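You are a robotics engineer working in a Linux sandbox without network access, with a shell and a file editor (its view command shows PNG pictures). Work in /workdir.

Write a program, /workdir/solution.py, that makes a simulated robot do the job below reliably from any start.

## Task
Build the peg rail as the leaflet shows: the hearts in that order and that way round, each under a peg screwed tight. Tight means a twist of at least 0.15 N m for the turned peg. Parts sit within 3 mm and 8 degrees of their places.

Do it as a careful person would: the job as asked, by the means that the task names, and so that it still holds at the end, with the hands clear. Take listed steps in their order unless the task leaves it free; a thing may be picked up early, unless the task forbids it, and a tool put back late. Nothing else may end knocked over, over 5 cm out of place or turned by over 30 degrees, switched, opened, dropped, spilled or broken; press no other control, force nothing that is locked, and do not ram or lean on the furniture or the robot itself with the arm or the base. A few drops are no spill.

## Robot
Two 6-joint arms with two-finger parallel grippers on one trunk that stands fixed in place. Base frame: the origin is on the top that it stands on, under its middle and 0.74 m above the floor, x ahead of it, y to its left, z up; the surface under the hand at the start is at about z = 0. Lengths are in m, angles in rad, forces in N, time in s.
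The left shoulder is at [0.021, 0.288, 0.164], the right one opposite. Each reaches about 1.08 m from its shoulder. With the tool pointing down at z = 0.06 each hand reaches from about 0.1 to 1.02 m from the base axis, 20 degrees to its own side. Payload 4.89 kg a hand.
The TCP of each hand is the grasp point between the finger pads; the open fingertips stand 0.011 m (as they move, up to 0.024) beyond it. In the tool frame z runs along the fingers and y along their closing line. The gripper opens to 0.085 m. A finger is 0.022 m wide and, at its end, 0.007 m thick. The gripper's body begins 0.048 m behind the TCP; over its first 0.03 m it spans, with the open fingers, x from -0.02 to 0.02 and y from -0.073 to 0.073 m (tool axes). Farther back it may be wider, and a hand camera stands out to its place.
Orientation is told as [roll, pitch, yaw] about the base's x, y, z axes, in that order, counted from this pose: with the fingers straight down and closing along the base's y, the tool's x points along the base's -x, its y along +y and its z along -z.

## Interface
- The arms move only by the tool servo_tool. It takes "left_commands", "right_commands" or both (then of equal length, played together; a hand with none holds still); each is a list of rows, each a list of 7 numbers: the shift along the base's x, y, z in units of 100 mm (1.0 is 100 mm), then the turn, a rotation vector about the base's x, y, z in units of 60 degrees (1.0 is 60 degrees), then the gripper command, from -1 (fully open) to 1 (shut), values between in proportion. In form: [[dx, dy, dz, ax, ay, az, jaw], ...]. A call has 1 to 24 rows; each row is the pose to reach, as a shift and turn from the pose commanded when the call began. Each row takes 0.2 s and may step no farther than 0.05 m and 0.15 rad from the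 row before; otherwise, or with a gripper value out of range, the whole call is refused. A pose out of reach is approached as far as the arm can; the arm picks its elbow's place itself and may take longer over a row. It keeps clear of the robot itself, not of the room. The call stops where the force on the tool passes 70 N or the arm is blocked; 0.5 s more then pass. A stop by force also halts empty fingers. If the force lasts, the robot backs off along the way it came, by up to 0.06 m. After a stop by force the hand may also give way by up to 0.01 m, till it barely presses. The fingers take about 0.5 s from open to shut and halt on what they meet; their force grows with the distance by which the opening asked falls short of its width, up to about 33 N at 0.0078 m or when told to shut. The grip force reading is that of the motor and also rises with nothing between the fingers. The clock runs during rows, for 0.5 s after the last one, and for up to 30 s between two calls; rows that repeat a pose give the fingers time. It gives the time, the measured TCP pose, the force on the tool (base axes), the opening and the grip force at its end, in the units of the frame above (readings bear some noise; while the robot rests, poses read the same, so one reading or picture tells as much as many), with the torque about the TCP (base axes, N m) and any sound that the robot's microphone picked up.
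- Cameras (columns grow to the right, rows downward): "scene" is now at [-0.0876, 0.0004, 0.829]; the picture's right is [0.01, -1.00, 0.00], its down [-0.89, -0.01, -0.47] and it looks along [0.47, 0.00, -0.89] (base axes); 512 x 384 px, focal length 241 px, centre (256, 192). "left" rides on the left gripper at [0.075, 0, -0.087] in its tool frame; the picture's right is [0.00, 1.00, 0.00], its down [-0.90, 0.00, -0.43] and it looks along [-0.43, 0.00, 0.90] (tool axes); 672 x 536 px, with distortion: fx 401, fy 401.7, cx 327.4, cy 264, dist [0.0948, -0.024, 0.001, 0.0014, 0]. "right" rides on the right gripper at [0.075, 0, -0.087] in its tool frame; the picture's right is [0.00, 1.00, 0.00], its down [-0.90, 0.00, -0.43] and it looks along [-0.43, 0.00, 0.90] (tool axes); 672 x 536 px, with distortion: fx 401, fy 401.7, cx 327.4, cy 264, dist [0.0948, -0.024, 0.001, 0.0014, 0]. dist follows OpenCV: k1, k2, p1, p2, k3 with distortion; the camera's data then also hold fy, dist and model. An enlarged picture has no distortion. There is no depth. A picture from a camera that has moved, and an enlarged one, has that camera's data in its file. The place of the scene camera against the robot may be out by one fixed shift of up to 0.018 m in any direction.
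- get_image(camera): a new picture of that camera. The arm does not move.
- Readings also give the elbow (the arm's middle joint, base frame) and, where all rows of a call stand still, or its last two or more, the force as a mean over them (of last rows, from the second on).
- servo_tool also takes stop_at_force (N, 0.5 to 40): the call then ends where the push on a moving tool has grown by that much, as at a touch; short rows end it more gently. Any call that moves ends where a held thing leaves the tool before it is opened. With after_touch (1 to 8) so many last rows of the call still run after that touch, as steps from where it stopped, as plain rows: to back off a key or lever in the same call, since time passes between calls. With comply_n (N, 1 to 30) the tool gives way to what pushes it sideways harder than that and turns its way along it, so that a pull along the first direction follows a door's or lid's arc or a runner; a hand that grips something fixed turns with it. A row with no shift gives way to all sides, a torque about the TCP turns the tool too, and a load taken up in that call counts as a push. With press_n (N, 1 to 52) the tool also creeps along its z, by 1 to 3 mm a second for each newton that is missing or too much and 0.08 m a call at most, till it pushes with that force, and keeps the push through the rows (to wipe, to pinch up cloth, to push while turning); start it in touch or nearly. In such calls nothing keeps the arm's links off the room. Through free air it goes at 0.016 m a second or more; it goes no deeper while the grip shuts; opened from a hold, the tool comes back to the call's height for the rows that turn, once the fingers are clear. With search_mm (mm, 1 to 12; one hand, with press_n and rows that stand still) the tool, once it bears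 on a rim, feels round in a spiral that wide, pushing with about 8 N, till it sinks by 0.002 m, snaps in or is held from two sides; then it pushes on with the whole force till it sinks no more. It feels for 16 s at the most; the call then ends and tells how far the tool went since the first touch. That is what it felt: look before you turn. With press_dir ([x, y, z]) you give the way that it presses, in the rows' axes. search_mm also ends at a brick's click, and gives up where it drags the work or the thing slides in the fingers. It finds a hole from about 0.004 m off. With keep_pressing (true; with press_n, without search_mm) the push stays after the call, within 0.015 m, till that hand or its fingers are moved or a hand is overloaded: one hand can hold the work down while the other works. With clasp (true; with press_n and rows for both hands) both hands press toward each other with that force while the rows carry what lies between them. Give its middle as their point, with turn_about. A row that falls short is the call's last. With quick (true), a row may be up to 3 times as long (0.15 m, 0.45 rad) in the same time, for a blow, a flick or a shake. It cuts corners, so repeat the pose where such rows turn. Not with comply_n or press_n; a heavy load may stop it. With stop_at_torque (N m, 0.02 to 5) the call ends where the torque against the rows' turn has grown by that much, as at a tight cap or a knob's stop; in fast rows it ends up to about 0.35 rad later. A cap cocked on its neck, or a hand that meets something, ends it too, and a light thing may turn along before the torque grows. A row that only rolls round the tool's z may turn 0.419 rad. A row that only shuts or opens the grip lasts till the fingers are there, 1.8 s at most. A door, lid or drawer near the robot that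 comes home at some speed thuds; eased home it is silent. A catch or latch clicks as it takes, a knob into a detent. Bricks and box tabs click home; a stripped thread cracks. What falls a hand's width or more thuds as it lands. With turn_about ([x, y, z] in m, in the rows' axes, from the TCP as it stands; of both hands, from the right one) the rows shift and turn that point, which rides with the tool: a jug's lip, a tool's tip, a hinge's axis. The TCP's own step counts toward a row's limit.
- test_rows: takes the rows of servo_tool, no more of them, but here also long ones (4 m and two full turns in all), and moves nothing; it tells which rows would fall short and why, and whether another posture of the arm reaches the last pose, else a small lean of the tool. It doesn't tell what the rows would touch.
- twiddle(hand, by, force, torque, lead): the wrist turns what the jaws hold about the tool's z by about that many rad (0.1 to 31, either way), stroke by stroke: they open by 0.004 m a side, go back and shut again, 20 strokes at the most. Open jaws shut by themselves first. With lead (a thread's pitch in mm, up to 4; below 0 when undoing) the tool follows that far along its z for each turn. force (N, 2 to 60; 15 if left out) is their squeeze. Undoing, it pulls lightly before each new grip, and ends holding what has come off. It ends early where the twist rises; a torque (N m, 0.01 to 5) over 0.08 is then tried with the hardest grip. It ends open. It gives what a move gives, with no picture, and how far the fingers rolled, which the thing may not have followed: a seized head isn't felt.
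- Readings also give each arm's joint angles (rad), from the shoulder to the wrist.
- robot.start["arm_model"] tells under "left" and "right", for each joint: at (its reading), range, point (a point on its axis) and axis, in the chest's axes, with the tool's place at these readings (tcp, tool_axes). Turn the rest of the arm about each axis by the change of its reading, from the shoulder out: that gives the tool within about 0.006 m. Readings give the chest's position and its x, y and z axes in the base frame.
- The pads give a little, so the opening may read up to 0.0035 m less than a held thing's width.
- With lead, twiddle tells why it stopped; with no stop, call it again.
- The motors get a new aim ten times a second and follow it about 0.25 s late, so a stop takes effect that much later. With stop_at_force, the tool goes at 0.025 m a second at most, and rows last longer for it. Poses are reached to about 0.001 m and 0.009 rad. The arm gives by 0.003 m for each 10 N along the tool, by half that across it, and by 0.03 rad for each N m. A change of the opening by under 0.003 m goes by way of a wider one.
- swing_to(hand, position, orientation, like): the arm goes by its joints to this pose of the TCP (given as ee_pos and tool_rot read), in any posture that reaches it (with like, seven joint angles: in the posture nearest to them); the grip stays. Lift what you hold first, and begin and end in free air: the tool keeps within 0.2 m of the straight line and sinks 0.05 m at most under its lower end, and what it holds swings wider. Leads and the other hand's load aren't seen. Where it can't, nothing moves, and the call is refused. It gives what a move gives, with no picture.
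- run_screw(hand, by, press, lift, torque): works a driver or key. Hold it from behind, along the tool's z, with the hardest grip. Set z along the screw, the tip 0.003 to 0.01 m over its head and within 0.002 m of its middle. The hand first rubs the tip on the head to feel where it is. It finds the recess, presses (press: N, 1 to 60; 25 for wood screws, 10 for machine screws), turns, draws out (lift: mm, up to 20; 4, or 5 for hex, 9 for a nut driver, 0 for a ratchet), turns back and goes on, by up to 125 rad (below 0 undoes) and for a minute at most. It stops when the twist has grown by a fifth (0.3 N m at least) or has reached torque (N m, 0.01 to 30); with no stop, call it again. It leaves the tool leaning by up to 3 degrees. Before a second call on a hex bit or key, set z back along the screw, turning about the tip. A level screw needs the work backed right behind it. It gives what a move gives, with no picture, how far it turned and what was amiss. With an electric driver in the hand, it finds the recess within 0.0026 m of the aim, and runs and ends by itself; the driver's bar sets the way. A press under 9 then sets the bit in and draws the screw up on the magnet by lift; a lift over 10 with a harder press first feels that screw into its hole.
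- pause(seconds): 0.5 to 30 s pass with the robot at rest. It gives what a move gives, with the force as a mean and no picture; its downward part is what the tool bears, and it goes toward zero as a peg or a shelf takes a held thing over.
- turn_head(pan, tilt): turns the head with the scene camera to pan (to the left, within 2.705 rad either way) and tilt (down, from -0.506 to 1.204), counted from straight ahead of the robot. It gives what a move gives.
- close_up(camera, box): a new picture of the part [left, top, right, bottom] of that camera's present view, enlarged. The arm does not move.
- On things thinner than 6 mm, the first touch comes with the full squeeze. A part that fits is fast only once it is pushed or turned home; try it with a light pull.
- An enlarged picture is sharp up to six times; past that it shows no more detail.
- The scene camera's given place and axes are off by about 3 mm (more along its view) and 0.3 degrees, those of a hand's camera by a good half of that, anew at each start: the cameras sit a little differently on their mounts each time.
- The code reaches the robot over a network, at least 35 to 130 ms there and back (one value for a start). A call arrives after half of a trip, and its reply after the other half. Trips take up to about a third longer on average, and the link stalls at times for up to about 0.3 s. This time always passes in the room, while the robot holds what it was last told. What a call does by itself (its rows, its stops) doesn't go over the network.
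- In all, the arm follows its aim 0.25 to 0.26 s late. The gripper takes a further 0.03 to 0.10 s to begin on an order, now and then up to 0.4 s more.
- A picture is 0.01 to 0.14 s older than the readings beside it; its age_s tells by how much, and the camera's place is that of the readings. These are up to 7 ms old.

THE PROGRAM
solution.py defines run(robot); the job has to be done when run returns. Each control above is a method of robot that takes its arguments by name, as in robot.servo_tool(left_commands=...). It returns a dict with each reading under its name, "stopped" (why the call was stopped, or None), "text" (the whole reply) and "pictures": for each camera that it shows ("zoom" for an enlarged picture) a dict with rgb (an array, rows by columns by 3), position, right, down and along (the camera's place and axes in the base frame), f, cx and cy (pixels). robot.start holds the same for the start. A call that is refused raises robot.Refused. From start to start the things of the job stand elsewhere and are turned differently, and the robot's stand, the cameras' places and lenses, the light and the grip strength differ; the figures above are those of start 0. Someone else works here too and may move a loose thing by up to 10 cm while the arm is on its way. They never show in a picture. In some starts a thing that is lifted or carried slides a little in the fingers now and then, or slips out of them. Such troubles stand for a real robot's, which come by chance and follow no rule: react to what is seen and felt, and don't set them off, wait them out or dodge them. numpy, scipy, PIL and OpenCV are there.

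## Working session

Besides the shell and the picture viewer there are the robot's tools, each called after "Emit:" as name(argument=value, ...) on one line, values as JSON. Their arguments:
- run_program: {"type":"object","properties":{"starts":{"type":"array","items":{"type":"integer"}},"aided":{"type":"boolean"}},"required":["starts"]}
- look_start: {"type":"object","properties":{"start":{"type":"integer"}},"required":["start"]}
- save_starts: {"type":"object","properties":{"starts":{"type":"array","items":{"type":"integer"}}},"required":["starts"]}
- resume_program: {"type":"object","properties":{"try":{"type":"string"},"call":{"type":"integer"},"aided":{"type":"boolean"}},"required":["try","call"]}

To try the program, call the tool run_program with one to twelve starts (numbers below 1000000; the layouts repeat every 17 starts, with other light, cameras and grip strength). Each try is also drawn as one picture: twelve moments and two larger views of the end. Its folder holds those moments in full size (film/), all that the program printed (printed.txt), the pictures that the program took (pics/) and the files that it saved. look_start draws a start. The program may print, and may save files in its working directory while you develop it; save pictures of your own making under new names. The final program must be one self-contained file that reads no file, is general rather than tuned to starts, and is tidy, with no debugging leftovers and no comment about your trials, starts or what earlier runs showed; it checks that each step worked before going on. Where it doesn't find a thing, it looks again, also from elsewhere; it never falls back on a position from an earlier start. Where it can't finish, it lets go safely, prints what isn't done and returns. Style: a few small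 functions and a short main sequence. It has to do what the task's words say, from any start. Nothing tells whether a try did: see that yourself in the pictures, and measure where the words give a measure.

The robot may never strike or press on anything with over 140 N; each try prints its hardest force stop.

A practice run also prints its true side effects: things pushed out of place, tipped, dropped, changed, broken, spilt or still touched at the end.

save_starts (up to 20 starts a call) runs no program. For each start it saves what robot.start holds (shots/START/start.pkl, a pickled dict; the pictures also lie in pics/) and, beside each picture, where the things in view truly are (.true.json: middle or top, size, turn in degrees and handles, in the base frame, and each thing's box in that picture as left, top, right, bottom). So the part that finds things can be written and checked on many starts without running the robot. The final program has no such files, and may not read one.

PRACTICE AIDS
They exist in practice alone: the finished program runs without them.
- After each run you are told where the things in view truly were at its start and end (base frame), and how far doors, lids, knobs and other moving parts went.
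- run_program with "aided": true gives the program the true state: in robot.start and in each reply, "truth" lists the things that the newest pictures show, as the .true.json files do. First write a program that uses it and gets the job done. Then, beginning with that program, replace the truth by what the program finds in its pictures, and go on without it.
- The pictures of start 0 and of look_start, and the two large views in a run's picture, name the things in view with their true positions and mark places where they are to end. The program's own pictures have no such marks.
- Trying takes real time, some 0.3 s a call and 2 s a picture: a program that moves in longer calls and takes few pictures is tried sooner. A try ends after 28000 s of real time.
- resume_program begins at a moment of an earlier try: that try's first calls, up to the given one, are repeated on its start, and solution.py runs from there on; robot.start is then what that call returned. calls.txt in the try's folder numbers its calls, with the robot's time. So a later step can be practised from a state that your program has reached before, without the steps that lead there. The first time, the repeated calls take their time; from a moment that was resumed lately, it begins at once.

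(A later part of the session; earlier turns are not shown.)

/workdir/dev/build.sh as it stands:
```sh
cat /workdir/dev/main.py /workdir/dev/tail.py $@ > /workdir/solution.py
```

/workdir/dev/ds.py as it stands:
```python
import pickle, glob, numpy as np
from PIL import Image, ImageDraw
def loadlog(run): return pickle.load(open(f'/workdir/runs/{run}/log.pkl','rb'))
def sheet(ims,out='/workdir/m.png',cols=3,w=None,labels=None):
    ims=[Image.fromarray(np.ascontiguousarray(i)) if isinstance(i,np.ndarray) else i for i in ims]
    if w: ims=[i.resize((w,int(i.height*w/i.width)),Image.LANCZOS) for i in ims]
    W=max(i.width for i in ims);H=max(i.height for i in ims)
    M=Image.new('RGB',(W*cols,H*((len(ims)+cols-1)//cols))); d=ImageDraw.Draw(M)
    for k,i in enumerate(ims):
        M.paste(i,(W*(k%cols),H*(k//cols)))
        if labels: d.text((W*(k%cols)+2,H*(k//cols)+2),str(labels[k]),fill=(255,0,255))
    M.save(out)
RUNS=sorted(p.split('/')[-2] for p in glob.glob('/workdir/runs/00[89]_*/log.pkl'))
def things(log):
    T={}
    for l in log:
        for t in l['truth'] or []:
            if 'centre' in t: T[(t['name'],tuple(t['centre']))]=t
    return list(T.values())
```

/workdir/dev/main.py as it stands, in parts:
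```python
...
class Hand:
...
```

```bash
cd /workdir; ls runs/013_start0 runs/013_start3; cat dev/dbg.py; grep -v "^      " runs/013_start0/log.txt | cut -c1-230 | sed -n 25,150p
```

```text
runs/013_start0:
calls.txt
film
film.png
log.txt
pics
printed.txt
rec.pkl
solution.py

runs/013_start3:
calls.txt
film
film.png
log.txt
pics
printed.txt
rec.pkl
solution.py
import json, pickle, glob, sys
from PIL import Image
from ds import sheet
from main import *
np.set_printoptions(precision=2,suppress=True,linewidth=200)
def pic(run,n):
    d=glob.glob(f'/workdir/runs/{run}*')[0]
    ns=[int(l.split('#')[1].split()[0]) for l in open(d+'/log.txt') if ' picture {' in l]
    p=[p for p in sorted(glob.glob(d+'/pics/*.png'),key=lambda p:int(p.split('/')[-1].split('_')[0])) if '/000_' not in p][ns.index(n)]
    d=json.load(open(p[:-4]+'.json')); d['rgb']=np.array(Image.open(p).convert('RGB')); return d
def rec(run): return pickle.load(open(glob.glob(f'/workdir/runs/{run}*/rec.pkl')[0],'rb'))
def draw(view,shape,frame,img,s=1,o=(0,0),col=(255,0,255)):
    P,T=visible_edges(shape,carry(np.linalg.inv(frame),view.frame[:3,3]))
    a=(view.project(carry(frame,P-T/2))+.5-o)*s-.5; b=(view.project(carry(frame,P+T/2))+.5-o)*s-.5
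    for p,q in zip(a,b): cv2.line(img,tuple((p*16).astype(int).tolist()),tuple((q*16).astype(int).tolist()),col,1,cv2.LINE_AA,4)
def C(f): c=coordinates(f); return np.r_[c[:3]*1e3,np.degrees(c[3:])]
def heldview(run,r):
    v=View(pic(run,r['pic']),r['mount'],r['white']); v.frame=inv(r['hand'])@v.frame; return v
def crop(v,shapes=(),box=(187,170,467,450),s=2):
    im=cv2.resize(v.rgb[box[1]:box[3],box[0]:box[2]],None,fx=s,fy=s,interpolation=cv2.INTER_CUBIC)
    im=np.clip(im*(240/np.percentile(im,99)),0,255).astype(np.uint8)
    for sh,fr in shapes: draw(v,sh,fr,im,s,box[:2],(0,255,0))
    return im
if __name__=='__main__':
    ims=[];lab=[]
    for r in rec(sys.argv[1])[int(sys.argv[2]):int(sys.argv[3])]:
        v=heldview(sys.argv[1],r); ims.append(crop(v,[(shape_of(r['name']),r.get('after',r['before']))])); lab.append(r['pic'])
    sheet(ims,cols=3,labels=lab)
[  53.3] #23 picture {'camera': 'right'}
[  55.0] #24 servo_tool right 4  [311.6 -64.2 200.3] [ 0.11 -0.23 97.4 ] F [0.0, -1.0, 0.0] T [-0.01, 0.02, -0.03] w 0.0854  
[  59.8] #25 servo_tool right 21  [ 509.5 -445.   479.9] [0.17 0.11 0.11] F [0.0, -0.5, 0.7] T [0.0, -0.03, 0.01] w 0.0854  
[  64.2] #26 servo_tool left 19  [ 390.2 -115.7  280. ] [  0.   -25.61  -0.17] F [0.2, 0.3, 0.6] T [-0.05, 0.0, 0.01] w 0.0854  
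[  64.2] #27 picture {'camera': 'left'}
[  64.2] #28 picture {'camera': 'left', 'box': [80, 101, 350, 317]}
[  69.2] #29 servo_tool left 19  [510.8 315.  479.6] [-0.11 -0.17  0.  ] F [0.5, 0.5, 0.8] T [0.01, -0.01, 0.03] w 0.0854  
[  69.2] == read_leaflet [('red', -89), ('teal', -89), ('yellow', -89), ('purple', -89)] [ 0.8  -1.39 -1.66 -0.08 -0.02  0.09] [-0.51 -0.78  1.81  0.17 -0.07  0.03] [310.22 -65.12  37.     0.     0.    -0.05] (0.4s)
[  69.2] >> set_heart
[  72.5] #31 servo_tool left 13  [325.2 114.7 350.3] [-0.11 -0.17  0.  ] F [-0.3, 0.2, -0.3] T [-0.01, -0.02, 0.01] w 0.0854  
[  72.5] #32 picture {'camera': 'left'}
[  75.9] #33 servo_tool left 13  [510.5 315.6 479.3] [0.11 0.23 0.  ] F [0.1, 0.7, 0.1] T [0.01, -0.04, -0.02] w 0.0854  
[  80.2] #35 servo_tool right 13  [ 325.4 -245.3  349.9] [-0.11  0.11  0.06] F [-0.2, 0.5, -0.4] T [0.02, 0.0, -0.02] w 0.0854  
[  80.2] #36 picture {'camera': 'right'}
[  83.6] #37 servo_tool right 13  [ 510.8 -446.1  479.3] [-0.11  0.11  0.06] F [0.1, -0.3, 0.2] T [-0.01, 0.01, 0.01] w 0.0854  
[  83.6] == survey 
[  83.6] == choose_grasp left red 0.0443 at [402.27 -12.94  44.66   0.     0.   -39.4 ] held [ -0.95  -5.78 -23.65   0.     0.    44.  ] tests 4 (0.1s)
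[  83.6] >> pick_up
[  86.2] #40 servo_tool left 1  [510.4 315.5 479.3] [0.11 0.23 0.  ] F [-0.9, 0.6, 0.5] T [-0.02, 0.02, -0.03] w 0.0553  
[  90.2] #41 servo_tool left 17  [402.5 -12.8 214. ] [  0.11   0.29 -39.19] F [-0.2, 0.1, -0.2] T [0.04, 0.0, 0.02] w 0.0553  
[  92.0] #42 servo_tool left 6  [402.4 -13.  114.7] [  0.    -0.11 -39.71] F [0.5, 0.3, 0.1] T [0.0, 0.01, 0.02] w 0.0553  
[  92.0] #43 picture {'camera': 'left'}
[  92.0] == seen red [397.86 -16.29  21.     0.     0.     4.52] change [-0.01 -0.47  0.  ] agree 0.82
[  93.3] #44 servo_tool left 3  [402.3 -12.3 100. ] [  0.    -0.11 -39.71] F [-0.3, 0.4, 0.5] T [0.03, 0.01, 0.0] w 0.0553  
[  96.3] #45 servo_tool left 4 {'stop_at_force': 5} [402.3 -12.3  45.4] [  0.     0.   -39.19] F [0.1, 0.3, -0.2] T [0.01, 0.0, 0.01] w 0.0553  
[  97.5] #46 servo_tool left 1  [402.3 -12.2  45.4] [  0.     0.   -39.19] F [0.2, 0.2, -0.1] T [-0.02, 0.0, 0.04] w 0.0  
[  97.5] !! pick_up the fingers did not close on the red part
[  97.5] !! set_heart the fingers did not close on the red part
[  98.7] #47 servo_tool left 1  [402.3 -12.2  45.3] [  0.     0.   -39.19] F [1.1, 0.2, 0.4] T [0.02, 0.0, -0.03] w 0.0658  
[ 100.9] #48 servo_tool left 8  [401.8 -11.5 200. ] [  0.    -0.11 -39.19] F [-0.2, -0.1, -0.2] T [-0.01, -0.04, -0.02] w 0.0658  
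[ 104.9] #49 servo_tool left 17  [510.5 313.9 480.2] [ 0.   -0.11 -0.29] F [-0.7, -0.6, 0.1] T [-0.02, 0.0, -0.03] w 0.0658  
[ 104.9] >> set_heart
[ 108.2] #51 servo_tool left 13  [326.  115.5 350.8] [ 0.   -0.11 -0.29] F [-0.1, 0.3, -0.1] T [-0.02, -0.04, -0.03] w 0.0658  
[ 108.2] #52 picture {'camera': 'left'}
[ 111.6] #53 servo_tool left 13  [509.9 314.9 480.2] [ 0.   -0.11  0.23] F [1.2, 0.5, -1.2] T [-0.04, -0.01, -0.03] w 0.0658  
[ 116.0] #55 servo_tool right 13  [ 324.9 -244.6  349.5] [-0.11  0.11  0.06] F [-0.4, 0.6, 0.2] T [-0.01, 0.02, -0.01] w 0.0854  
[ 116.0] #56 picture {'camera': 'right'}
[ 119.4] #57 servo_tool right 13  [ 509.5 -445.5  479.9] [-0.11  0.11  0.06] F [1.2, 1.0, 0.7] T [-0.01, 0.03, -0.03] w 0.0854  
[ 119.4] == survey 
[ 119.4] == choose_grasp left red 0.0443 at [458.64   1.64  46.76   0.   -15.    52.45] held [ -2.85  -5.78 -25.9  -10.54  10.73 -44.99] tests 7 (0.1s)
[ 119.4] >> pick_up
[ 122.0] #59 servo_tool left 1  [509.9 314.8 480.2] [ 0.   -0.11  0.23] F [-0.4, 0.4, -1.0] T [-0.02, 0.01, 0.03] w 0.0556  
[ 126.1] #60 servo_tool left 17  [432.1 -33.8 210.3] [ -0.17 -15.01  52.37] F [-0.1, -0.2, 0.1] T [-0.01, 0.03, -0.02] w 0.0556  
[ 127.8] #61 servo_tool left 6  [448.4 -13.1 115.3] [ -0.11 -14.9   52.37] F [0.2, 0.5, -0.5] T [0.02, -0.02, 0.0] w 0.0556  
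[ 127.8] #62 picture {'camera': 'left'}
[ 127.8] == seen red [465.3    1.87  21.     0.     0.     7.75] change [-0.33  0.62  0.  ] agree 0.89
[ 129.2] #63 servo_tool left 3  [449.5  -8.8  99.9] [  0.   -14.9   51.91] F [-0.6, -0.2, -0.4] T [-0.02, 0.01, -0.01] w 0.0556  
[ 132.2] #64 servo_tool left 4 {'stop_at_force': 5} [458.7   2.9  46.6] [  0.   -14.9   51.91] F [0.4, 0.4, 0.1] T [0.01, 0.01, 0.04] w 0.0556  
[ 133.7] #65 servo_tool left 1  [458.7   2.9  46.7] [  0.   -14.9   51.91] F [0.4, -0.1, -0.3] T [-0.01, 0.01, 0.0] w 0.0443  
[ 135.3] #66 servo_tool left 5  [458.5   3.1 130.1] [  0.   -14.9   51.91] F [0.3, 0.5, -0.5] T [-0.03, 0.03, 0.01] w 0.0443  
[ 140.1] #67 servo_tool left 21  [312.   53.4 129.7] [  0.   -14.9  -45.61] F [1.0, 0.1, 0.6] T [-0.03, 0.0, -0.01] w 0.0443  
[ 140.1] #68 picture {'camera': 'left'}
[ 140.1] == held [ -2.3   -6.34 -26.33 -10.66  10.6  -43.82] change [ 1.16 -0.5  -0.65] [-0.13  0.09  1.35] agree 0.79
[ 141.8] #69 servo_tool left 4  [310.5  54.6  86.8] [  0.4  -15.13 -46.98] F [0.4, -0.3, 0.3] T [0.0, -0.01, -0.01] w 0.0443  
[ 141.8] #70 picture {'camera': 'left'}
[ 141.8] == held [ -2.49  -6.34 -26.31 -10.67  10.89 -43.56] change [-0.19 -0.    0.02] [0.2  0.22 0.27] agree 0.82
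[ 143.3] #71 servo_tool left 3  [310.5  54.7  86.9] [  0.4  -15.01 -47.5 ] F [0.9, 0.2, 0.5] T [-0.01, 0.0, 0.0] w 0.0443  
[ 146.7] #72 servo_tool left 16 {'stop_at_force': 5} [310.7  55.2  62.5] [  0.4  -15.01 -47.5 ] F [0.1, 0.0, 0.6] T [-0.01, 0.02, 0.05] w 0.0443 stopped in row 14 (left hand): TOUCH; the  
[ 146.7] == lower_onto_stud -0.6 rail [309.35 -65.4   37.     0.     0.     0.03] (0.4s)
[ 147.7] #73 servo_tool left 1  [310.6  55.3  62.5] [  0.4  -15.01 -47.5 ] F [0.0, 0.0, 0.7] T [0.03, -0.03, 0.0] w 0.0555  
[ 149.5] #74 servo_tool left 6  [310.   54.9 160.4] [  0.4  -15.01 -47.5 ] F [0.3, -0.3, -0.4] T [0.04, 0.02, -0.01] w 0.0555  
[ 149.5] #75 picture {'camera': 'left'}
[ 149.5] == seen red [308.72  48.08  37.     0.     0.   -90.15] change [-0.58  0.99  0.  ] agree 0.82
[ 151.1] #76 servo_tool left 4  [309.9  54.9 200. ] [  0.4  -15.01 -47.5 ] F [-0.4, 0.2, 1.0] T [0.0, -0.01, -0.01] w 0.0555  
[ 155.1] #77 servo_tool left 17  [509.4 315.  480. ] [-0.11 -0.29 -0.11] F [0.0, -1.2, 0.2] T [-0.01, -0.03, 0.03] w 0.0555  
[ 155.1] >> set_heart
[ 158.4] #79 servo_tool left 13  [324.4 114.4 350. ] [ 0.11 -0.23  0.  ] F [1.0, -0.3, 0.0] T [0.03, -0.03, 0.0] w 0.0555  
[ 158.4] #80 picture {'camera': 'left'}
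[ 161.7] #81 servo_tool left 13  [509.3 314.6 480.4] [ 0.11 -0.23 -0.11] F [0.0, 0.8, -0.5] T [0.01, 0.02, -0.02] w 0.0555  
[ 166.2] #83 servo_tool right 13  [ 324.  -245.4  350.3] [-0.11  0.11  0.06] F [0.2, 0.2, 0.1] T [-0.05, 0.01, -0.01] w 0.0854  
[ 166.2] #84 picture {'camera': 'right'}
[ 169.6] #85 servo_tool right 13  [ 510.  -445.1  479.8] [-0.11  0.11  0.06] F [0.1, 0.2, -0.2] T [-0.03, 0.0, 0.03] w 0.0854  
[ 169.6] == survey 
[ 169.6] == choose_grasp left teal 0.0516 at [450.11 111.23  43.45   0.     0.    48.23] held [ -8.7   -0.   -22.45   0.     0.   -90.  ] tests 10 (0.1s)
[ 169.6] >> pick_up
[ 172.2] #87 servo_tool left 1  [509.2 314.4 480.1] [ 0.11 -0.23 -0.11] F [0.2, 1.2, 0.3] T [0.01, -0.01, -0.03] w 0.063  
[ 175.6] #88 servo_tool left 14  [449.7 110.7 213.5] [ 0.17  0.   48.01] F [-0.1, -0.8, -0.4] T [-0.01, 0.0, -0.01] w 0.063  
[ 177.3] #89 servo_tool left 6  [450.6 111.1 113.9] [ 0.11  0.   48.01] F [0.0, -0.5, 0.4] T [0.04, 0.0, 0.0] w 0.063  
[ 177.3] #90 picture {'camera': 'left'}
[ 177.3] == seen teal [443.91 104.98  21.     0.     0.   -42.12] change [-0.4   0.24  0.  ] agree 0.92
[ 178.7] #91 servo_tool left 3  [449.6 111.1  98. ] [ 0.17  0.   48.01] F [-0.4, -0.4, 0.0] T [0.0, 0.0, 0.0] w 0.063  
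[ 181.7] #92 servo_tool left 4 {'stop_at_force': 5} [449.2 111.9  43.3] [ 0.17  0.   48.01] F [-0.1, -0.3, -0.4] T [0.0, 0.0, 0.0] w 0.063  
[ 183.2] #93 servo_tool left 1  [449.2 111.9  43.3] [ 0.11  0.   48.01] F [-0.4, -0.8, -0.1] T [0.0, 0.0, 0.02] w 0.0519  
[ 184.8] #94 servo_tool left 5  [449.  111.8 130.4] [ 0.11  0.   48.01] F [-0.6, 1.0, 0.1] T [-0.01, 0.01, 0.01] w 0.0519  
[ 187.8] #95 servo_tool left 12  [318.2 -27.  130. ] [-0.29  0.    0.29] F [-0.1, 0.2, 0.7] T [-0.02, -0.01, -0.01] w 0.0519  
[ 187.8] #96 picture {'camera': 'left'}
[ 187.8] == held [ -8.7    0.05 -23.01   1.49  -0.11 -90.06] change [-0.02  0.8  -0.72] [-0.   -1.49  0.07] agree 0.88
[ 189.5] #97 servo_tool left 4  [318.6 -27.3  82.7] [0.11 1.43 0.29] F [-0.4, -0.3, 0.5] T [-0.06, 0.01, 0.0] w 0.0519  
[ 189.5] #98 picture {'camera': 'left'}
[ 189.5] == held [ -9.12  -0.06 -22.54   0.97   0.13 -89.97] change [-0.42 -0.11  0.48] [0.24 0.52 0.09] agree 0.85
[ 191.0] #99 servo_tool left 3  [318.5 -27.3  82.8] [0.11 1.43 0.29] F [-0.2, 0.6, 0.0] T [-0.01, -0.04, 0.01] w 0.0519  
[ 194.3] #100 servo_tool left 16 {'stop_at_force': 5} [318.  -26.3  59.3] [-0.4   0.92  0.29] F [0.6, -0.3, 0.2] T [-0.01, -0.02, 0.02] w 0.0519 stopped in row 14 (left hand): TOUCH; the  
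[ 194.3] == lower_onto_stud -0.09 rail [309.04 -64.49  37.     0.     0.     0.17] (0.4s)
[ 195.3] #101 servo_tool left 1  [318.  -26.3  59.3] [-0.4   0.92 -0.23] F [-0.1, 0.7, -0.1] T [-0.02, -0.01, -0.02] w 0.0623  
[ 197.2] #102 servo_tool left 6  [318.5 -26.1 160.9] [-0.4   0.92 -0.23] F [-0.5, 0.0, 0.3] T [-0.01, 0.0, -0.03] w 0.0623  
[ 197.2] #103 picture {'camera': 'left'}
[ 197.2] == seen teal [308.72 -26.44  37.     0.     0.   -89.81] change [-0.22  0.56  0.  ] agree 0.82
[ 198.7] #104 servo_tool left 4  [318.5 -26.2 199.8] [-0.4   0.92 -0.23] F [0.1, 0.0, -0.1] T [0.01, 0.0, 0.04] w 0.0623  
[ 203.1] #105 servo_tool left 19  [508.3 316.  479.6] [-0.06  0.11 -0.29] F [-0.6, -0.9, -0.1] T [0.01, 0.03, 0.0] w 0.0623  
[ 203.1] >> set_heart
[ 206.4] #107 servo_tool left 13  [324.5 115.2 349.9] [0.11 0.   0.06] F [-1.0, -0.4, -0.1] T [-0.02, -0.02, 0.01] w 0.0623  
[ 206.4] #108 picture {'camera': 'left'}
[ 209.8] #109 servo_tool left 13  [509.1 315.5 480. ] [0.11 0.   0.06] F [-0.7, -0.3, 0.7] T [0.0, 0.02, -0.01] w 0.0623  
[ 214.2] #111 servo_tool right 13  [ 324.5 -244.8  350.5] [-0.11  0.11  0.06] F [-0.2, 0.0, 0.4] T [0.02, -0.01, 0.03] w 0.0854  
[ 214.2] #112 picture {'camera': 'right'}
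[ 217.5] #113 servo_tool right 13  [ 510.5 -444.2  480.6] [-0.11  0.11  0.06] F [0.9, 0.7, 0.8] T [-0.01, 0.0, 0.05] w 0.0854  
[ 217.5] == survey 
[ 217.5] == choose_grasp right yellow 0.0516 at [229.02 -80.37  43.45   0.     0.   -20.07] held [ -8.7   -0.   -22.45   0.     0.   -90.  ] tests 13 (0.1s)
[ 217.5] >> pick_up
[ 220.0] #115 servo_tool right 1  [ 510.5 -444.1  480.6] [-0.11  0.11  0.06] F [0.9, 0.4, -0.7] T [-0.03, 0.01, 0.02] w 0.0632  
[ 224.6] #116 servo_tool right 20  [229.1 -79.9 213.4] [  0.17  -0.11 -20.  ] F [0.3, -0.4, 1.0] T [0.04, 0.02, 0.02] w 0.0632  
[ 226.4] #117 servo_tool right 6  [228.6 -80.5 113. ] [ -0.11   0.11 -20.  ] F [0.3, 0.4, 0.4] T [-0.02, -0.04, 0.02] w 0.0632  
[ 226.4] #118 picture {'camera': 'right'}
[ 226.4] == seen yellow [ 222.37  -76.8    21.      0.      0.   -110.55] change [-0.36  0.59  0.  ] agree 0.75
[ 227.8] #119 servo_tool right 3  [230.8 -79.8  98.7] [ -0.11   0.   -20.51] F [-0.2, 0.4, -0.7] T [-0.03, 0.01, -0.02] w 0.0632  
[ 230.8] #120 servo_tool right 4 {'stop_at_force': 5} [230.3 -79.9  44. ] [ -0.11   0.   -20.51] F [-0.8, -0.4, -0.1] T [0.01, 0.01, 0.01] w 0.0632  
[ 232.3] #121 servo_tool right 1  [229.8 -79.9  43.3] [ -0.11   0.11 -20.51] F [1.1, -1.3, -0.1] T [-0.01, 0.01, -0.01] w 0.0522  
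[ 233.9] #122 servo_tool right 5  [229.6 -80.  129. ] [ -0.23   0.11 -20.51] F [0.4, -0.2, -0.4] T [-0.01, 0.0, -0.01] w 0.0522  
[ 235.9] #123 servo_tool right 7  [ 317.6 -102.1  129.5] [-0.29 -0.11  0.23] F [-0.6, -0.5, -0.5] T [0.02, -0.05, 0.01] w 0.0522  
[ 235.9] #124 picture {'camera': 'right'}
[ 235.9] == held [ -7.91  -0.06 -22.39  -0.03  -0.02 -89.82] change [ 0.09 -0.41 -0.08] [-0.14  0.14  0.22] agree 0.82
[ 237.6] #125 servo_tool right 4  [ 317.8 -102.5   83.3] [ 0.17  0.   -0.29] F [0.3, 0.4, -0.1] T [0.0, 0.01, 0.0] w 0.0522  
[ 237.6] #126 picture {'camera': 'right'}
[ 237.6] == held [ -7.99  -0.23 -22.51  -0.38   0.15 -89.72] change [-0.08 -0.17 -0.12] [0.17 0.36 0.1 ] agree 0.83
[ 239.0] #127 servo_tool right 3  [ 318.3 -101.9   82.9] [ 0.11 -0.52 -0.29] F [0.8, -0.2, 0.0] T [-0.05, -0.02, 0.03] w 0.0522  
[ 242.5] #128 servo_tool right 16 {'stop_at_force': 5} [ 318.  -101.5   59.2] [ 0.11 -0.4  -0.29] F [0.0, 0.7, -0.1] T [-0.01, 0.02, -0.01] w 0.0522 stopped in row 14 (right hand): TOUCH; the 
```

```bash
cd /workdir; f() { grep -v "^      " $1 | grep -v picture | grep -E "==|!!|>>|stop_at_force|press_n|twiddle" | cut -c1-250 | sed 's/servo_tool//; s/stopped in row/row/'; }; f runs/013_start0/log.txt | awk -F'[][]' '$2+0>242' | head -70
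```

```text
[ 242.5] #128  right 16 {'stop_at_force': 5} [ 318.  -101.5   59.2] [ 0.11 -0.4  -0.29] F [0.0, 0.7, -0.1] T [-0.01, 0.02, -0.01] w 0.0522 row 14 (right hand): TOUCH; the 
[ 242.5] == lower_onto_stud -0.37 rail [310.01 -64.67  37.     0.     0.     0.03] (0.4s)
[ 245.3] == seen yellow [ 309.86 -102.16   37.      0.      0.    -89.91] change [-0.17  0.01  0.  ] agree 0.79
[ 251.3] >> set_heart
[ 265.7] == survey 
[ 265.7] == choose_grasp left purple 0.0516 at [ 222.22  154.48   43.45    0.      0.   -152.54] held [ -8.7   -0.   -22.45   0.     0.   -90.  ] tests 16 (0.1s)
[ 265.7] >> pick_up
[ 277.5] == seen purple [230.1  158.81  21.     0.     0.   117.74] change [0.16 0.32 0.  ] agree 0.91
[ 281.9] #149  left 4 {'stop_at_force': 5} [221.5 154.9  43.2] [   0.23    0.   -152.18] F [0.3, -0.4, -0.8] T [0.0, 0.01, 0.01] w 0.0623  
[ 292.6] == held [-10.82  -1.73 -21.93   0.84  -0.29 -79.07] change [-1.52 -2.48  0.11] [-0.58 -0.61 11.01] agree 0.85
[ 294.4] == held [-10.63  -1.92 -22.08   1.25  -0.29 -79.05] change [ 0.19 -0.19 -0.15] [ 0.08 -0.41  0.02] agree 0.81
[ 298.8] #158  left 16 {'stop_at_force': 5} [ 320.8 -177.6   64.9] [ -0.11   0.97 -10.6 ] F [0.0, -0.8, 0.5] T [0.01, -0.03, 0.02] w 0.0508 row 11 (left hand): TOUCH; the  
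[ 298.8] == lower_onto_stud 6.01 rail [308.81 -64.47  37.     0.     0.     0.13] (0.4s)
[ 298.8] !! set_heart the purple heart did not go down on its stud
[ 298.8] >> set_down
[ 300.4] == held [-10.75  -1.92 -22.03   1.17  -0.4  -79.12] change [-0.12 -0.    0.05] [-0.12  0.06 -0.07] agree 0.8
[ 307.8] #164  left 13 {'stop_at_force': 5} [435.5   5.3  42.7] [ 0.    1.49 44.81] F [1.3, 0.6, 0.4] T [-0.02, -0.02, 0.0] w 0.0508 row 8 (left hand): TOUCH; the c 
[ 315.3] >> set_heart
[ 329.7] == survey 
[ 329.7] == choose_grasp left purple 0.0516 at [433.33   3.05  43.45   0.     0.    55.66] held [ -8.7   -0.   -22.45   0.     0.   -90.  ] tests 20 (0.1s)
[ 329.7] >> pick_up
[ 337.7] == seen purple [428.22  -3.91  21.     0.     0.   -34.24] change [-0.2   0.22  0.  ] agree 0.93
[ 342.0] #182  left 4 {'stop_at_force': 5} [433.4   2.4  43.2] [ 0.11  0.11 55.81] F [0.1, -0.4, -0.1] T [0.05, -0.02, -0.02] w 0.0625  
[ 348.3] == held [ -8.23  -0.03 -22.29  -0.35  -0.32 -90.18] change [-0.14 -0.72  0.03] [-0.2   0.47 -0.13] agree 0.88
[ 350.0] == held [ -8.48  -0.06 -22.65   0.04   0.14 -89.95] change [-0.25 -0.04 -0.36] [ 0.45 -0.39  0.23] agree 0.86
[ 354.9] #190  left 16 {'stop_at_force': 5} [ 317.5 -176.9   59.1] [-0.11 -0.23  0.29] F [-0.5, 0.2, 0.5] T [0.0, -0.01, 0.01] w 0.0522 row 14 (left hand): TOUCH; the  
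[ 354.9] == lower_onto_stud -0.59 rail [308.66 -64.62  37.     0.     0.     0.19] (0.4s)
[ 357.7] == seen purple [ 308.89 -177.04   37.      0.      0.    -89.65] change [-0.15  0.08  0.  ] agree 0.77
[ 364.2] >> screw_peg
[ 378.6] == survey 
[ 378.6] == choose_grasp right peg 0.027 at [425.34 -81.71  76.78   0.     0.    90.01] held [  0.    -0.   -55.77   0.     0.   -90.  ] tests 23 (0.6s)
[ 378.6] >> pick_up
[ 388.0] == seen peg [426.35 -81.06  21.     0.     0.     2.24] change [-0.11 -0.47  0.  ] agree 0.56
[ 392.4] #210  right 4 {'stop_at_force': 5} [426.8 -80.8  75.8] [-0.17 -0.11 92.19] F [-0.1, 0.7, -0.5] T [0.01, 0.0, -0.03] w 0.0458  
[ 395.7] >> start_thread
[ 399.9] == held [  0.44  -0.26 -55.92  -0.15  -0.43 -89.5 ] change [ 0.8  -0.78 -1.12] [-0.6   0.04  0.46] agree 0.52
[ 401.6] == held [ -0.2    0.17 -55.73  -0.46  -0.28 -89.5 ] change [-0.64  0.42  0.19] [ 0.15  0.31 -0.01] agree 0.53
[ 404.9] #218  right 11 {'stop_at_force': 5} [309.9  48.3 109.2] [  0.11  -0.11 171.54] F [0.4, -0.3, 1.1] T [0.02, -0.08, 0.01] w 0.0265 row 6 (right hand): TOUCH; the  
[ 404.9] == lower_onto_stud 16.47 rail [310.15 -64.3   37.     0.     0.     0.04] (0.4s)
[ 409.9] #219  right 22 {'press_n': 4} [309.3  48.1 108.6] [ 0.4  -1.09  3.5 ] F [-1.0, 0.3, 2.9] T [-0.23, 0.03, 0.04] w 0.0265  
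[ 413.3] #220  right 14 {'press_n': 4} [309.2  48.6 108.4] [   0.92   -0.69 -103.71] F [2.4, 0.4, 3.4] T [-0.05, 0.15, 0.03] w 0.0265  
[ 415.7] #221  right 9 {'stop_at_force': 4} [309.1  48.2 109.5] [   0.92   -0.57 -103.53] F [-0.3, -1.0, -2.1] T [0.07, 0.07, -0.04] w 0.0265  
[ 415.7] !! start_thread the peg's thread did not take
[ 415.7] !! screw_peg the peg's thread did not take
[ 415.7] >> set_down
[ 417.3] == held [ -9.14   0.36 -54.31 -14.16  -0.98 -90.87] change [-8.94  0.19  1.42] [-0.85 13.69 -1.62] agree 0.6
[ 425.5] !! set_down the right hand fell short
```

```bash
cd /workdir; cat > dev/f.sh <<'EOF'
#!/bin/bash
# usage: f.sh run [from_t] [to_t]
grep -v "^      " /workdir/runs/$1/log.txt | grep -v " picture {" | grep -E "==|!!|>>|stop_at_force|press_n|twiddle|pause" | grep -v -E "== survey|>> pick_up" | sed 's/servo_tool //; s/stopped in row/row/; s/ (left hand)//; s/ (right hand)//; s/; the.*//; s/stop_at_force/saf/; s/  */ /g' | cut -c1-200 | awk -F'[][]' -v a=${2:-0} -v b=${3:-99999} '$2+0>=a && $2+0<=b'
EOF
chmod +x dev/f.sh; dev/f.sh 013_start3 60 | grep -v "== seen" | head -120
```

```text
[ 68.2] == read_leaflet [('red', -89), ('teal', -89), ('yellow', -89), ('purple', -89)] [ 1.18 -1.04 -1.94 -0.01 -0.24 0.19] [-0.93 0.03 0.66 -0. -0.14 0.05] [310.02 -64.96 37. 0. 0. -0.25] (0.4s)
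[ 68.2] >> set_heart
[ 82.2] == choose_grasp right red 0.0516 at [440.62 -84.93 43.45 0. 0. -61.78] held [ -8.7 -0. -22.45 0. 0. -90. ] tests 3 (0.1s)
[ 94.9] #44 right 4 {'saf': 5} [442.4 -83.1 43.8] [ -0.11 0.23 -61.59] F [0.5, 0.5, 0.9] T [0.02, -0.04, 0.02] w 0.0632 
[ 96.0] !! pick_up the fingers did not close on the red part
[ 96.0] !! set_heart the fingers did not close on the red part
[ 103.9] >> set_heart
[ 118.0] == choose_grasp right red 0.0516 at [ 421.98 -166.79 43.45 0. 0. -58.38] held [ -8.7 -0. -22.45 0. 0. -90. ] tests 6 (0.1s)
[ 130.6] #63 right 4 {'saf': 5} [ 424.5 -164.2 43.5] [ 0. -0.23 -58.73] F [0.5, -0.1, -0.4] T [0.03, 0.0, -0.01] w 0.0622 
[ 137.0] == held [ -8.39 -0.26 -22.77 -0.14 -0.27 -90.11] change [ 0.12 -0.53 -0.26] [-0.04 0.25 -0.19] agree 0.81
[ 138.6] == held [ -8.28 0.28 -22.95 0.05 0. -89.94] change [ 0.11 0.53 -0.18] [ 0.27 -0.19 0.17] agree 0.85
[ 143.8] #71 right 16 {'saf': 5} [318.7 47.5 59.3] [-0.06 -0.11 -0.29] F [0.4, -0.3, 1.0] T [0.02, 0.01, -0.04] w 0.0519 row 16: TOUCH
[ 143.8] == lower_onto_stud -0.67 rail [309.44 -65.13 37. 0. 0. -0.25] (0.4s)
[ 152.9] >> set_heart
[ 166.9] == choose_grasp left teal 0.0516 at [ 395.47 46.97 43.45 0. 0. -134.44] held [ -8.7 -0. -22.45 0. 0. -90. ] tests 9 (0.1s)
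[ 182.4] #92 left 4 {'saf': 5} [395.8 46.3 43.3] [ -0.06 -0.11 -134.01] F [0.2, -0.7, -0.4] T [-0.01, 0.01, -0.03] w 0.0627 
[ 192.2] == held [-10.84 0.21 -23.25 0.19 -0.24 -89.87] change [-1.53 0.96 -0.96] [-0.29 -0.3 0.13] agree 0.85
[ 193.8] == held [-11.27 0.27 -22.89 0.08 -0.14 -89.73] change [-0.43 0.06 0.36] [0.1 0.11 0.14] agree 0.85
[ 198.0] #101 left 16 {'saf': 5} [320.9 -28.4 65.6] [ 0.11 0.06 -0.92] F [0.3, 0.2, 0.3] T [0.02, 0.01, 0.03] w 0.0517 row 12: TOUCH
[ 198.0] == lower_onto_stud 5.73 rail [309. -64.87 37. 0. 0. -0.34] (0.4s)
[ 198.0] !! set_heart the teal heart did not go down on its stud
[ 198.0] >> set_down
[ 199.6] == held [-10.66 0.01 -22.99 0.19 -0.21 -89.69] change [ 0.61 -0.26 -0.1 ] [-0.06 -0.11 0.03] agree 0.85
[ 205.6] #107 left 13 {'saf': 5} [440.2 -5.2 43.2] [0.11 0.29 0.11] F [0.6, -0.8, 1.2] T [-0.01, -0.02, -0.01] w 0.0517 row 8: TOUCH
[ 212.7] >> set_heart
[ 226.6] == choose_grasp right teal 0.0516 at [436.96 -5.93 43.45 0. 0. 1.03] held [ -8.7 -0. -22.45 0. 0. -90. ] tests 13 (0.1s)
[ 239.4] #125 right 4 {'saf': 5} [438. -5.1 43.3] [ 0.17 -0.23 0.52] F [-0.6, -0.3, 0.3] T [-0.02, 0.0, 0.01] w 0.0625 
[ 244.4] == held [ -8.1 0.2 -22.75 -0.63 -0.53 -90.17] change [ 0.56 0.11 -0.48] [-0.35 0.4 -0.17] agree 0.83
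[ 246.0] == held [ -8.54 0.19 -22.69 -0.58 -0.32 -90.11] change [-0.44 -0.01 0.05] [ 0.21 -0.05 0.06] agree 0.85
[ 250.7] #133 right 16 {'saf': 5} [318.2 -27.7 59.6] [ 0.29 -0.57 -0.29] F [-0.1, 1.0, 0.9] T [0.0, -0.01, 0.0] w 0.0521 row 14: TOUCH
[ 250.7] == lower_onto_stud -0.18 rail [309.75 -64.92 37. 0. 0. -0.24] (0.4s)
[ 259.5] >> set_heart
[ 273.4] == choose_grasp right yellow 0.0443 at [ 227.63 -298.73 46.76 0. 15. 33.22] held [ 2.85 -5.78 -25.9 -10.54 -10.73 44.99] tests 24 (0.1s)
[ 286.2] #161 right 4 {'saf': 5} [ 228.6 -299.2 47. ] [ 0.06 15.01 33. ] F [-0.7, 0.4, 0.7] T [0.03, 0.0, 0.0] w 0.0554 
[ 297.3] == held [ 1.75 -5.24 -25.74 -10.39 -10.22 44.63] change [-1.35 0.16 0.24] [-0.2 0.48 -0.35] agree 0.82
[ 298.9] == held [ 2.19 -5.23 -25.82 -10.15 -10.28 44.69] change [ 0.44 0. -0.08] [0.21 0.12 0.1 ] agree 0.79
[ 303.0] #170 right 16 {'saf': 5} [ 310.9 -108.7 69. ] [ 0.29 14.61 -134.01] F [0.4, 0.0, 0.8] T [-0.01, -0.06, 0.02] w 0.0444 row 11: TOUCH
[ 303.0] == lower_onto_stud 6.44 rail [310.37 -64.32 37. 0. 0. -0.2 ] (0.4s)
[ 303.0] !! set_heart the yellow heart did not go down on its stud
[ 303.0] >> set_down
[ 304.6] == held [ 1.99 -5.48 -26.18 -10.6 -10.31 44.66] change [-0.2 -0.25 -0.36] [-0.29 -0.33 -0.12] agree 0.81
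[ 311.2] #177 right 12 {'saf': 5} [436.4 -9.2 46.9] [ 0.17 14.73 -90.01] F [-0.8, -0.8, 0.9] T [0.01, -0.01, 0.02] w 0.0444 row 7: TOUCH
[ 320.1] >> set_heart
[ 333.9] == choose_grasp right yellow 0.0516 at [435.11 -0.4 43.45 0. 0. 43.25] held [ -8.7 -0. -22.45 0. 0. -90. ] tests 29 (0.1s)
[ 347.1] #196 right 4 {'saf': 5} [436.7 1.4 44.3] [-0.23 -0.17 43.2 ] F [-0.1, 0.4, 1.0] T [-0.03, 0.03, 0.04] w 0.0632 
[ 352.8] == held [ -8.99 0.39 -23.35 -0.13 -0.55 -89.83] change [-0.23 0.49 -0.17] [-0.78 0.02 0.26] agree 0.78
[ 354.4] == held [ -8.85 0.05 -23.49 0.03 -0.24 -89.76] change [ 0.14 -0.34 -0.14] [ 0.31 -0.15 0.07] agree 0.78
[ 359.1] #204 right 16 {'saf': 5} [ 318.7 -102.6 60.3] [ 0.29 -0.17 -0.29] F [-0.2, 0.3, -0.1] T [-0.03, 0.04, 0.01] w 0.0515 row 14: TOUCH
[ 359.1] == lower_onto_stud -0.22 rail [310.03 -64.79 37. 0. 0. -0.19] (0.4s)
[ 367.7] >> set_heart
[ 381.5] == choose_grasp left purple 0.0516 at [249.33 202.77 43.45 0. 0. -99.03] held [ -8.7 -0. -22.45 0. 0. -90. ] tests 32 (0.1s)
[ 394.7] #224 left 4 {'saf': 5} [249.5 201.4 43.4] [ -0.11 -0.11 -98.2 ] F [0.0, 0.2, 0.1] T [0.0, 0.01, -0.02] w 0.0629 
[ 402.6] == held [ -9.95 0.15 -23.27 -0.18 0. -90.24] change [-0.58 0.61 -0.79] [-0.11 0.06 -0.2 ] agree 0.83
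[ 404.2] == held [-10.26 0.23 -23.23 -0.02 0. -90.18] change [-0.31 0.09 0.04] [ 0. -0.16 0.06] agree 0.87
[ 408.6] #232 left 16 {'saf': 5} [ 319. -178. 65.3] [ 0. -0.11 -0.4 ] F [-0.1, 0.8, -0.4] T [0.01, 0.02, 0.03] w 0.0518 row 12: TOUCH
[ 408.6] == lower_onto_stud 5.05 rail [309.63 -64.7 37. 0. 0. -0.39] (0.4s)
[ 408.6] !! set_heart the purple heart did not go down on its stud
[ 408.6] >> set_down
[ 410.1] == held [-10.32 0.49 -23.23 -0.28 -0. -90.24] change [-0.06 0.26 -0. ] [-0.01 0.25 -0.06] agree 0.84
[ 416.7] #238 left 12 {'saf': 5} [440.4 -6.3 43.7] [-0.17 -0.29 0. ] F [0.5, -0.1, 1.0] T [-0.01, 0.0, 0.04] w 0.0518 row 8: TOUCH
[ 424.0] >> set_heart
[ 438.0] == choose_grasp right purple 0.0516 at [437.83 -7.23 43.45 0. 0. -0.39] held [ -8.7 -0. -22.45 0. 0. -90. ] tests 36 (0.1s)
[ 451.1] #256 right 4 {'saf': 5} [439.3 -6.5 43.3] [-0.23 -0.29 0.11] F [-0.8, 0.7, -0.4] T [-0.01, 0.01, 0.01] w 0.0625 
[ 456.5] == held [ -8.97 0.44 -22.99 -0.43 -0.1 -90.19] change [ 0.2 0.27 -0.65] [ 0.13 0.03 -0.1 ] agree 0.84
[ 458.1] == held [ -8.7 0.33 -22.52 -0.41 -0.04 -90.29] change [ 0.27 -0.12 0.47] [ 0.06 -0.02 -0.1 ] agree 0.86
[ 462.8] #264 right 16 {'saf': 5} [ 318.2 -177.3 59.3] [-0.23 -0.4 0.23] F [0.0, 1.2, -0.3] T [0.01, 0.0, -0.02] w 0.0519 row 14: TOUCH
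[ 462.8] == lower_onto_stud -0.28 rail [309.58 -64.68 37. 0. 0. -0.31] (0.4s)
[ 471.5] >> screw_peg
[ 485.5] == choose_grasp left peg 0.027 at [380.63 223.47 76.78 0. 0. 30.63] held [ 0. 0. -55.77 0. 0. -30. ] tests 39 (0.6s)
[ 497.2] #284 left 4 {'saf': 5} [380. 224. 76.8] [ 0.23 -0.11 30.19] F [-0.3, 0.7, 0.9] T [0.03, -0.01, 0.02] w 0.0456 
[ 500.0] >> start_thread
[ 503.9] == held [ 1.96 0.92 -58.09 -0.22 -0.12 -30.27] change [ 1.92 1.11 -2.29] [-0.14 -0.11 -0.3 ] agree 0.58
[ 505.5] == held [ 1.74 0.89 -57.27 -0.35 -0.05 -30.87] change [-0.22 -0.03 0.82] [-0.07 0.13 -0.6 ] agree 0.52
[ 508.8] #292 left 11 {'saf': 5} [310.6 46.3 110.3] [ 0.11 -0.11 103.71] F [-0.2, 0.9, 1.0] T [0.07, -0.04, 0.01] w 0.0269 row 7: TOUCH
[ 508.8] == lower_onto_stud 16.04 rail [308.13 -65.1 37. 0. 0. -0.38] (0.4s)
[ 513.7] #293 left 22 {'press_n': 4} [307.8 48. 110.1] [ 0.8 -0.69 -64.11] F [3.2, -0.3, 1.7] T [-0.02, -0.01, 0.0] w 0.0269 
[ 517.1] #294 left 14 {'press_n': 4} [310.5 48.4 109.3] [ 0.69 0.11 -171.31] F [1.8, -0.3, 4.1] T [0.07, 0.09, 0.01] w 0.0269 
[ 519.2] #295 left 9 {'saf': 4} [310.3 48.5 109.2] [ 0.57 -0.11 -171.2 ] F [-0.4, 0.0, -1.3] T [0.02, 0.04, 0.01] w 0.0269 row 8: TOUCH
[ 520.1] >> tighten
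[ 589.4] #299 twiddle left {'by': 31, 'force': 20, 'torque': 0.25, 'lead': 1.25} [309.8 47. 107.6] [ -0.23 0.57 169.31] F [-0.5, 0.3, 0.0] T [0.01, 0.0, 0.01] w 0.0403 ['fingers rolled=19.024', 'strok
[ 655.3] #300 twiddle left {'by': 31, 'force': 20, 'torque': 0.25, 'lead': 1.25} [310.7 47.3 104.8] [ 0.52 -0.11 -48.59] F [-0.2, -0.1, 0.3] T [0.0, 0.02, 0.04] w 0.0403 the twist at the wrist rose to
[ 662.9] >> screw_peg
[ 677.3] == choose_grasp left peg 0.027 at [451.28 274.94 76.78 0. 0. -60.56] held [ -0. 0. -55.77 0. 0. 60. ] tests 42 (0.5s)
[ 689.7] #320 left 4 {'saf': 5} [450.3 275.4 75.7] [ 0. 0. -59.7] F [-0.2, 0.0, 0.2] T [0.0, 0.01, -0.04] w 0.0455 
[ 693.3] >> start_thread
[ 701.2] == held [ 0.5 1.28 -56.9 0.3 0.37 59.87] change [ 1.28 1.08 -2.2 ] [-0.17 0.44 0.14] agree 0.52
[ 702.9] == held [ 0.05 1.4 -55.73 0.07 0.15 60.09] change [-0.45 0.12 1.17] [ 0.08 -0.3 0.22] agree 0.54
[ 706.2] #329 left 11 {'saf': 5} [310.8 -26.7 109.4] [ 0.11 -0.29 102.79] F [-1.2, 0.7, 0.0] T [0.0, -0.04, 0.01] w 0.027 row 6: TOUCH
[ 706.2] == lower_onto_stud 16.67 rail [309. -64.5 37. 0. 0. -0.28] (0.5s)
[ 711.1] #330 left 22 {'press_n': 4} [309.4 -28.2 108.7] [ 0.29 0. -65.49] F [5.6, -0.6, 3.8] T [-0.06, -0.14, 0.01] w 0.0262 
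[ 714.5] #331 left 14 {'press_n': 4} [308.9 -26.8 108. ] [ 0.29 0.11 -172.92] F [-0.8, -1.9, 4.5] T [-0.09, 0.04, 0.06] w 0.0262 
[ 716.4] #332 left 9 {'saf': 4} [308.9 -26.8 108. ] [ 0.29 0.11 -172.92] F [0.1, -3.4, 0.0] T [-0.05, 0.0, -0.01] w 0.0262 row 6: TOUCH
[ 717.3] >> tighten
[ 786.8] #336 twiddle left {'by': 31, 'force': 20, 'torque': 0.25, 'lead': 1.25} [309.7 -27.5 106.5] [ -0.11 -0.92 160.49] F [0.3, -0.1, -0.6] T [-0.01, -0.01, 0.02] w 0.0402 ['fingers rolled=19.199',
[ 851.0] #337 twiddle left {'by': 31, 'force': 20, 'torque': 0.25, 'lead': 1.25} [310.1 -28.1 102.8] [ -0.11 0.92 -39.82] F [0.0, 0.9, -0.2] T [-0.01, 0.02, 0.0] w 0.0393 the twist at the wrist rose t
[ 859.2] >> screw_peg
[ 873.5] == choose_grasp right peg 0.027 at [ 297.66 -309.87 76.78 0. 0. 30.13] held [ 0. 0. -55.77 0. 0. -30. ] tests 45 (0.3s)
[ 885.9] #357 right 4 {'saf': 5} [ 298.5 -310. 75.8] [-0.23 -0.11 30.48] F [0.2, 0.2, 0.1] T [0.02, -0.01, 0.0] w 0.0455 
[ 888.6] >> start_thread
[ 895.8] == held [ -0.57 0.4 -55.81 -0.06 0.09 -29.74] change [-0.1 0.07 -1.01] [-0.24 -0. 0.26] agree 0.48
[ 897.4] == held [ -0.34 0.16 -56.08 0. 0.24 -29.42] change [ 0.23 -0.23 -0.27] [0.13 0.09 0.32] agree 0.45
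[ 900.7] #366 right 11 {'saf': 5} [ 310.2 -102.1 109.1] [ 0.11 0.11 171.37] F [-0.8, 0.0, 0.7] T [0.09, -0.04, 0.0] w 0.0263 row 7: TOUCH
[ 900.7] == lower_onto_stud 16.02 rail [310.37 -65.15 37. 0. 0. 0.14] (0.4s)
[ 905.6] #367 right 22 {'press_n': 4} [ 310.7 -102. 108.5] [-0.29 -0.57 3.72] F [-1.7, -0.6, 3.8] T [0.07, 0.11, 0.01] w 0.0263 
[ 909.0] #368 right 14 {'press_n': 4} [ 310.5 -102.2 108.1] [ -0.11 -0.86 -103.71] F [0.6, 0.1, 4.5] T [0.02, 0.04, 0.02] w 0.0263 
[ 911.3] #369 right 9 {'saf': 4} [ 310.5 -102.3 110.1] [ -0.11 -1.2 -103.59] F [0.8, 0.1, -3.1] T [-0.13, 0.02, 0.01] w 0.0263 
[ 911.3] !! start_thread the peg's thread did not take
[ 911.3] !! screw_peg the peg's thread did not take
[ 911.3] >> set_down
[ 912.9] == held [ 0.06 0.27 -55.14 0.18 -1.24 -28.44] change [0.4 0.11 0.94] [-0.57 -1.38 0.98] agree 0.53
[ 920.5] !! set_down the right hand fell short
```

```bash
cd /workdir; cat > dev/x1.py <<'EOF'

def _run(robot):
    h = Hand(robot, "left"); h.jaw = 1.0
    print(h.measured)
    r = robot.servo_tool(left_commands=[[0,0,0,0,0,0,1]]*3, press_n=8, search_mm=3, press_dir=[0,0,-1])
    print(r["text"][:900])
    r = robot.pause(seconds=1)
    print(r["text"][:600])
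EOF
sh dev/build.sh dev/x1.py; grep -n "^10[01]" runs/013_start3/calls.txt | cut -c1-200; sed -n 1,3p runs/013_start3/calls.txt | cut -c1-200; grep -n "198.0\|193.8" runs/013_start3/calls.txt | cut -c1-160
```

```text
100:100 195.2 s servo_tool
101:101 198.0 s servo_tool
1 1.8 s servo_tool
2 3.7 s servo_tool
3 3.8 s get_image
98:98 193.8 s servo_tool
99:99 193.8 s get_image
101:101 198.0 s servo_tool
```

Emit:
resume_program(try="013_start3", call=101)

```text
start 3: the program ran to its end; ended at 205 s after 2 calls; force stops 0; side effects: pr teal is still touched; picture: runs/014_start3/film.png
truly, at the start (base frame, m): red rail heart middle [0.438, -0.075, 0.026], turned -151.0 degrees; teal rail heart middle [0.403, 0.055, 0.026], turned 137.0 degrees; yellow rail heart middle [0.229, -0.306, 0.026], turned 78.0 degrees; purple rail heart middle [0.251, 0.212, 0.026], turned 172.0 degrees; turned peg middle [0.451, 0.276, 0.048], turned -98.0 degrees; turned peg middle [0.381, 0.224, 0.048], turned 114.0 degrees; turned peg middle [0.298, -0.31, 0.048], turned 17.0 degrees; peg rail leaflet middle [0.597, -0.065, 0.133], turned -90.0 degrees; thread spool middle [0.66, -0.615, 0.022], turned 90.0 degrees; tea towel middle [0.357, -0.55, 0.021], its own corners [[0.471, -0.461, 0.014], [0.468, -0.547, 0.01], [0.261, -0.643, 0.001], [0.388, -0.509, 0.046]], 21% lying open; rail jig board middle [0.35, -0.065, 0.016], turned -90.0 degrees; white rail middle [0.31, -0.065, 0.038], turned -90.0 degrees
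truly, at the end (base frame, m): red rail heart middle [0.309, 0.048, 0.042], turned -90.0 degrees; teal rail heart middle [0.31, -0.026, 0.042], turned -90.0 degrees; yellow rail heart middle [0.229, -0.306, 0.026], turned 78.0 degrees; purple rail heart middle [0.251, 0.212, 0.026], turned 172.0 degrees; turned peg middle [0.451, 0.276, 0.048], turned -98.0 degrees; turned peg middle [0.381, 0.224, 0.048], turned 114.0 degrees; turned peg middle [0.298, -0.31, 0.048], turned 17.0 degrees; white rail middle [0.31, -0.064, 0.038], turned -90.0 degrees; rail jig board middle [0.35, -0.065, 0.016], turned -90.0 degrees; peg rail leaflet middle [0.597, -0.065, 0.133], turned -90.0 degrees; blue sock middle [0.349, 0.395, 0.004], its own corners (two of the hem, then the upper outer ends) [[0.208, 0.433, 0.005], [0.341, 0.33, 0.005], [0.501, 0.402, 0.006], [0.474, 0.452, 0.007]], the middle of its top edge [0.321, 0.4, 0.001], 100% lying open
[ 0.32 -0.03  0.07  0.    0.   -0.02]
t: 203.4
left_ee_pos: [0.3212, -0.0263, 0.059]
left_tool_rot: [-0.009, 0.002, -0.012]
left_ft_force: [1.1, -2.0, 0.5]
left_mean force: [0.05, 0.77, 6.53]
left_wrist_torque: [0.0, 0.01, 0.01]
left_grip_width: 0.0516
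left_gripper_force: 31.3
left_joint angles: [0.775, 0.276, 0.0, 2.061, 2.342, 1.564, 0.763]
left_elbow: [0.1388, 0.3308, 0.5716]
right_ee_pos: [0.5083, -0.446, 0.4803]
right_tool_rot: [-0.002, -0.002, -0.005]
right_ft_force: [-0.4, -1.1, 0.8]
right_mean force: [0.03, 0.09, -0.05]
right_wrist_torque: [0.0, 0.03, 0.0]
right_grip_width: 0.0624
right_gripper_force: 0.1
right_joint angles: [-0.36, -0.094, 0.0, 1.314, 1.222, 1.571, -0.356]
right_elbow: [0.0237, -0.3995, 0.5865]
left joints allow a turn about the tool's z of: [3.665, -2.269]
the left tool went since the first touch: [0.0009, 0.0018, 0.0]
chest position: [-0.0001, -0.0, 0.164]
chest axes: [[1.0, 0.0, 0.0], [0.0, 1.0, 
t: 205.0
left_ee_pos: [0.3212, -0.0263, 0.059]
left_tool_rot: [-0.009, 0.002, -0.012]
left_ft_force: [0.0, -0.9, -0.6]
left_mean force: [-0.04, -1.6, -0.06]
left_wrist_torque: [-0.02, 0.01, 0.03]
left_grip_width: 0.0516
left_gripper_force: 30.5
left_joint angles: [0.775, 0.276, 0.0, 2.061, 2.342, 1.564, 0.763]
left_elbow: [0.1388, 0.3308, 0.5716]
right_ee_pos: [0.5083, -0.446, 0.4803]
right_tool_rot: [-0.002, -0.002, -0.005]
right_ft_force: [-0.4, -0.7, -0.8]
right_mean force: [0.05, 0.14, 0.06]
right_wrist_torque: [0.01, 0.02, 0.01]
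right_grip_width: 0.0624
right_gripper_force: 0.0
right_join
t 205.0 pictures 0 tests 0 cpu 0
```

```bash
cd /workdir; cat > dev/x1.py <<'EOF'

def _run(robot):
    h = Hand(robot, "left"); h.jaw = 1.0
    print(h.measured*1e3)
    for n in (4, 8, 12):
        r = robot.servo_tool(left_commands=[[0,0,0,0,0,0,1]]*8, press_n=n, press_dir=[0,0,-1])
        print(n, r["t"], r["left_ee_pos"], r["left_mean force"], r["left_ft_force"], r["stopped"])
        r = robot.pause(seconds=1)
        print(r["left_ee_pos"], r["left_mean force"])
    r = robot.servo_tool(left_commands=[[0,0,0.05,0,0,0,1]]*3)
    print(r["t"], r["left_ee_pos"], r["left_mean force"], r["left_ft_force"], r["stopped"])
    print([k for k in r])
EOF
sh dev/build.sh dev/x1.py
```

```text
(no output)
```

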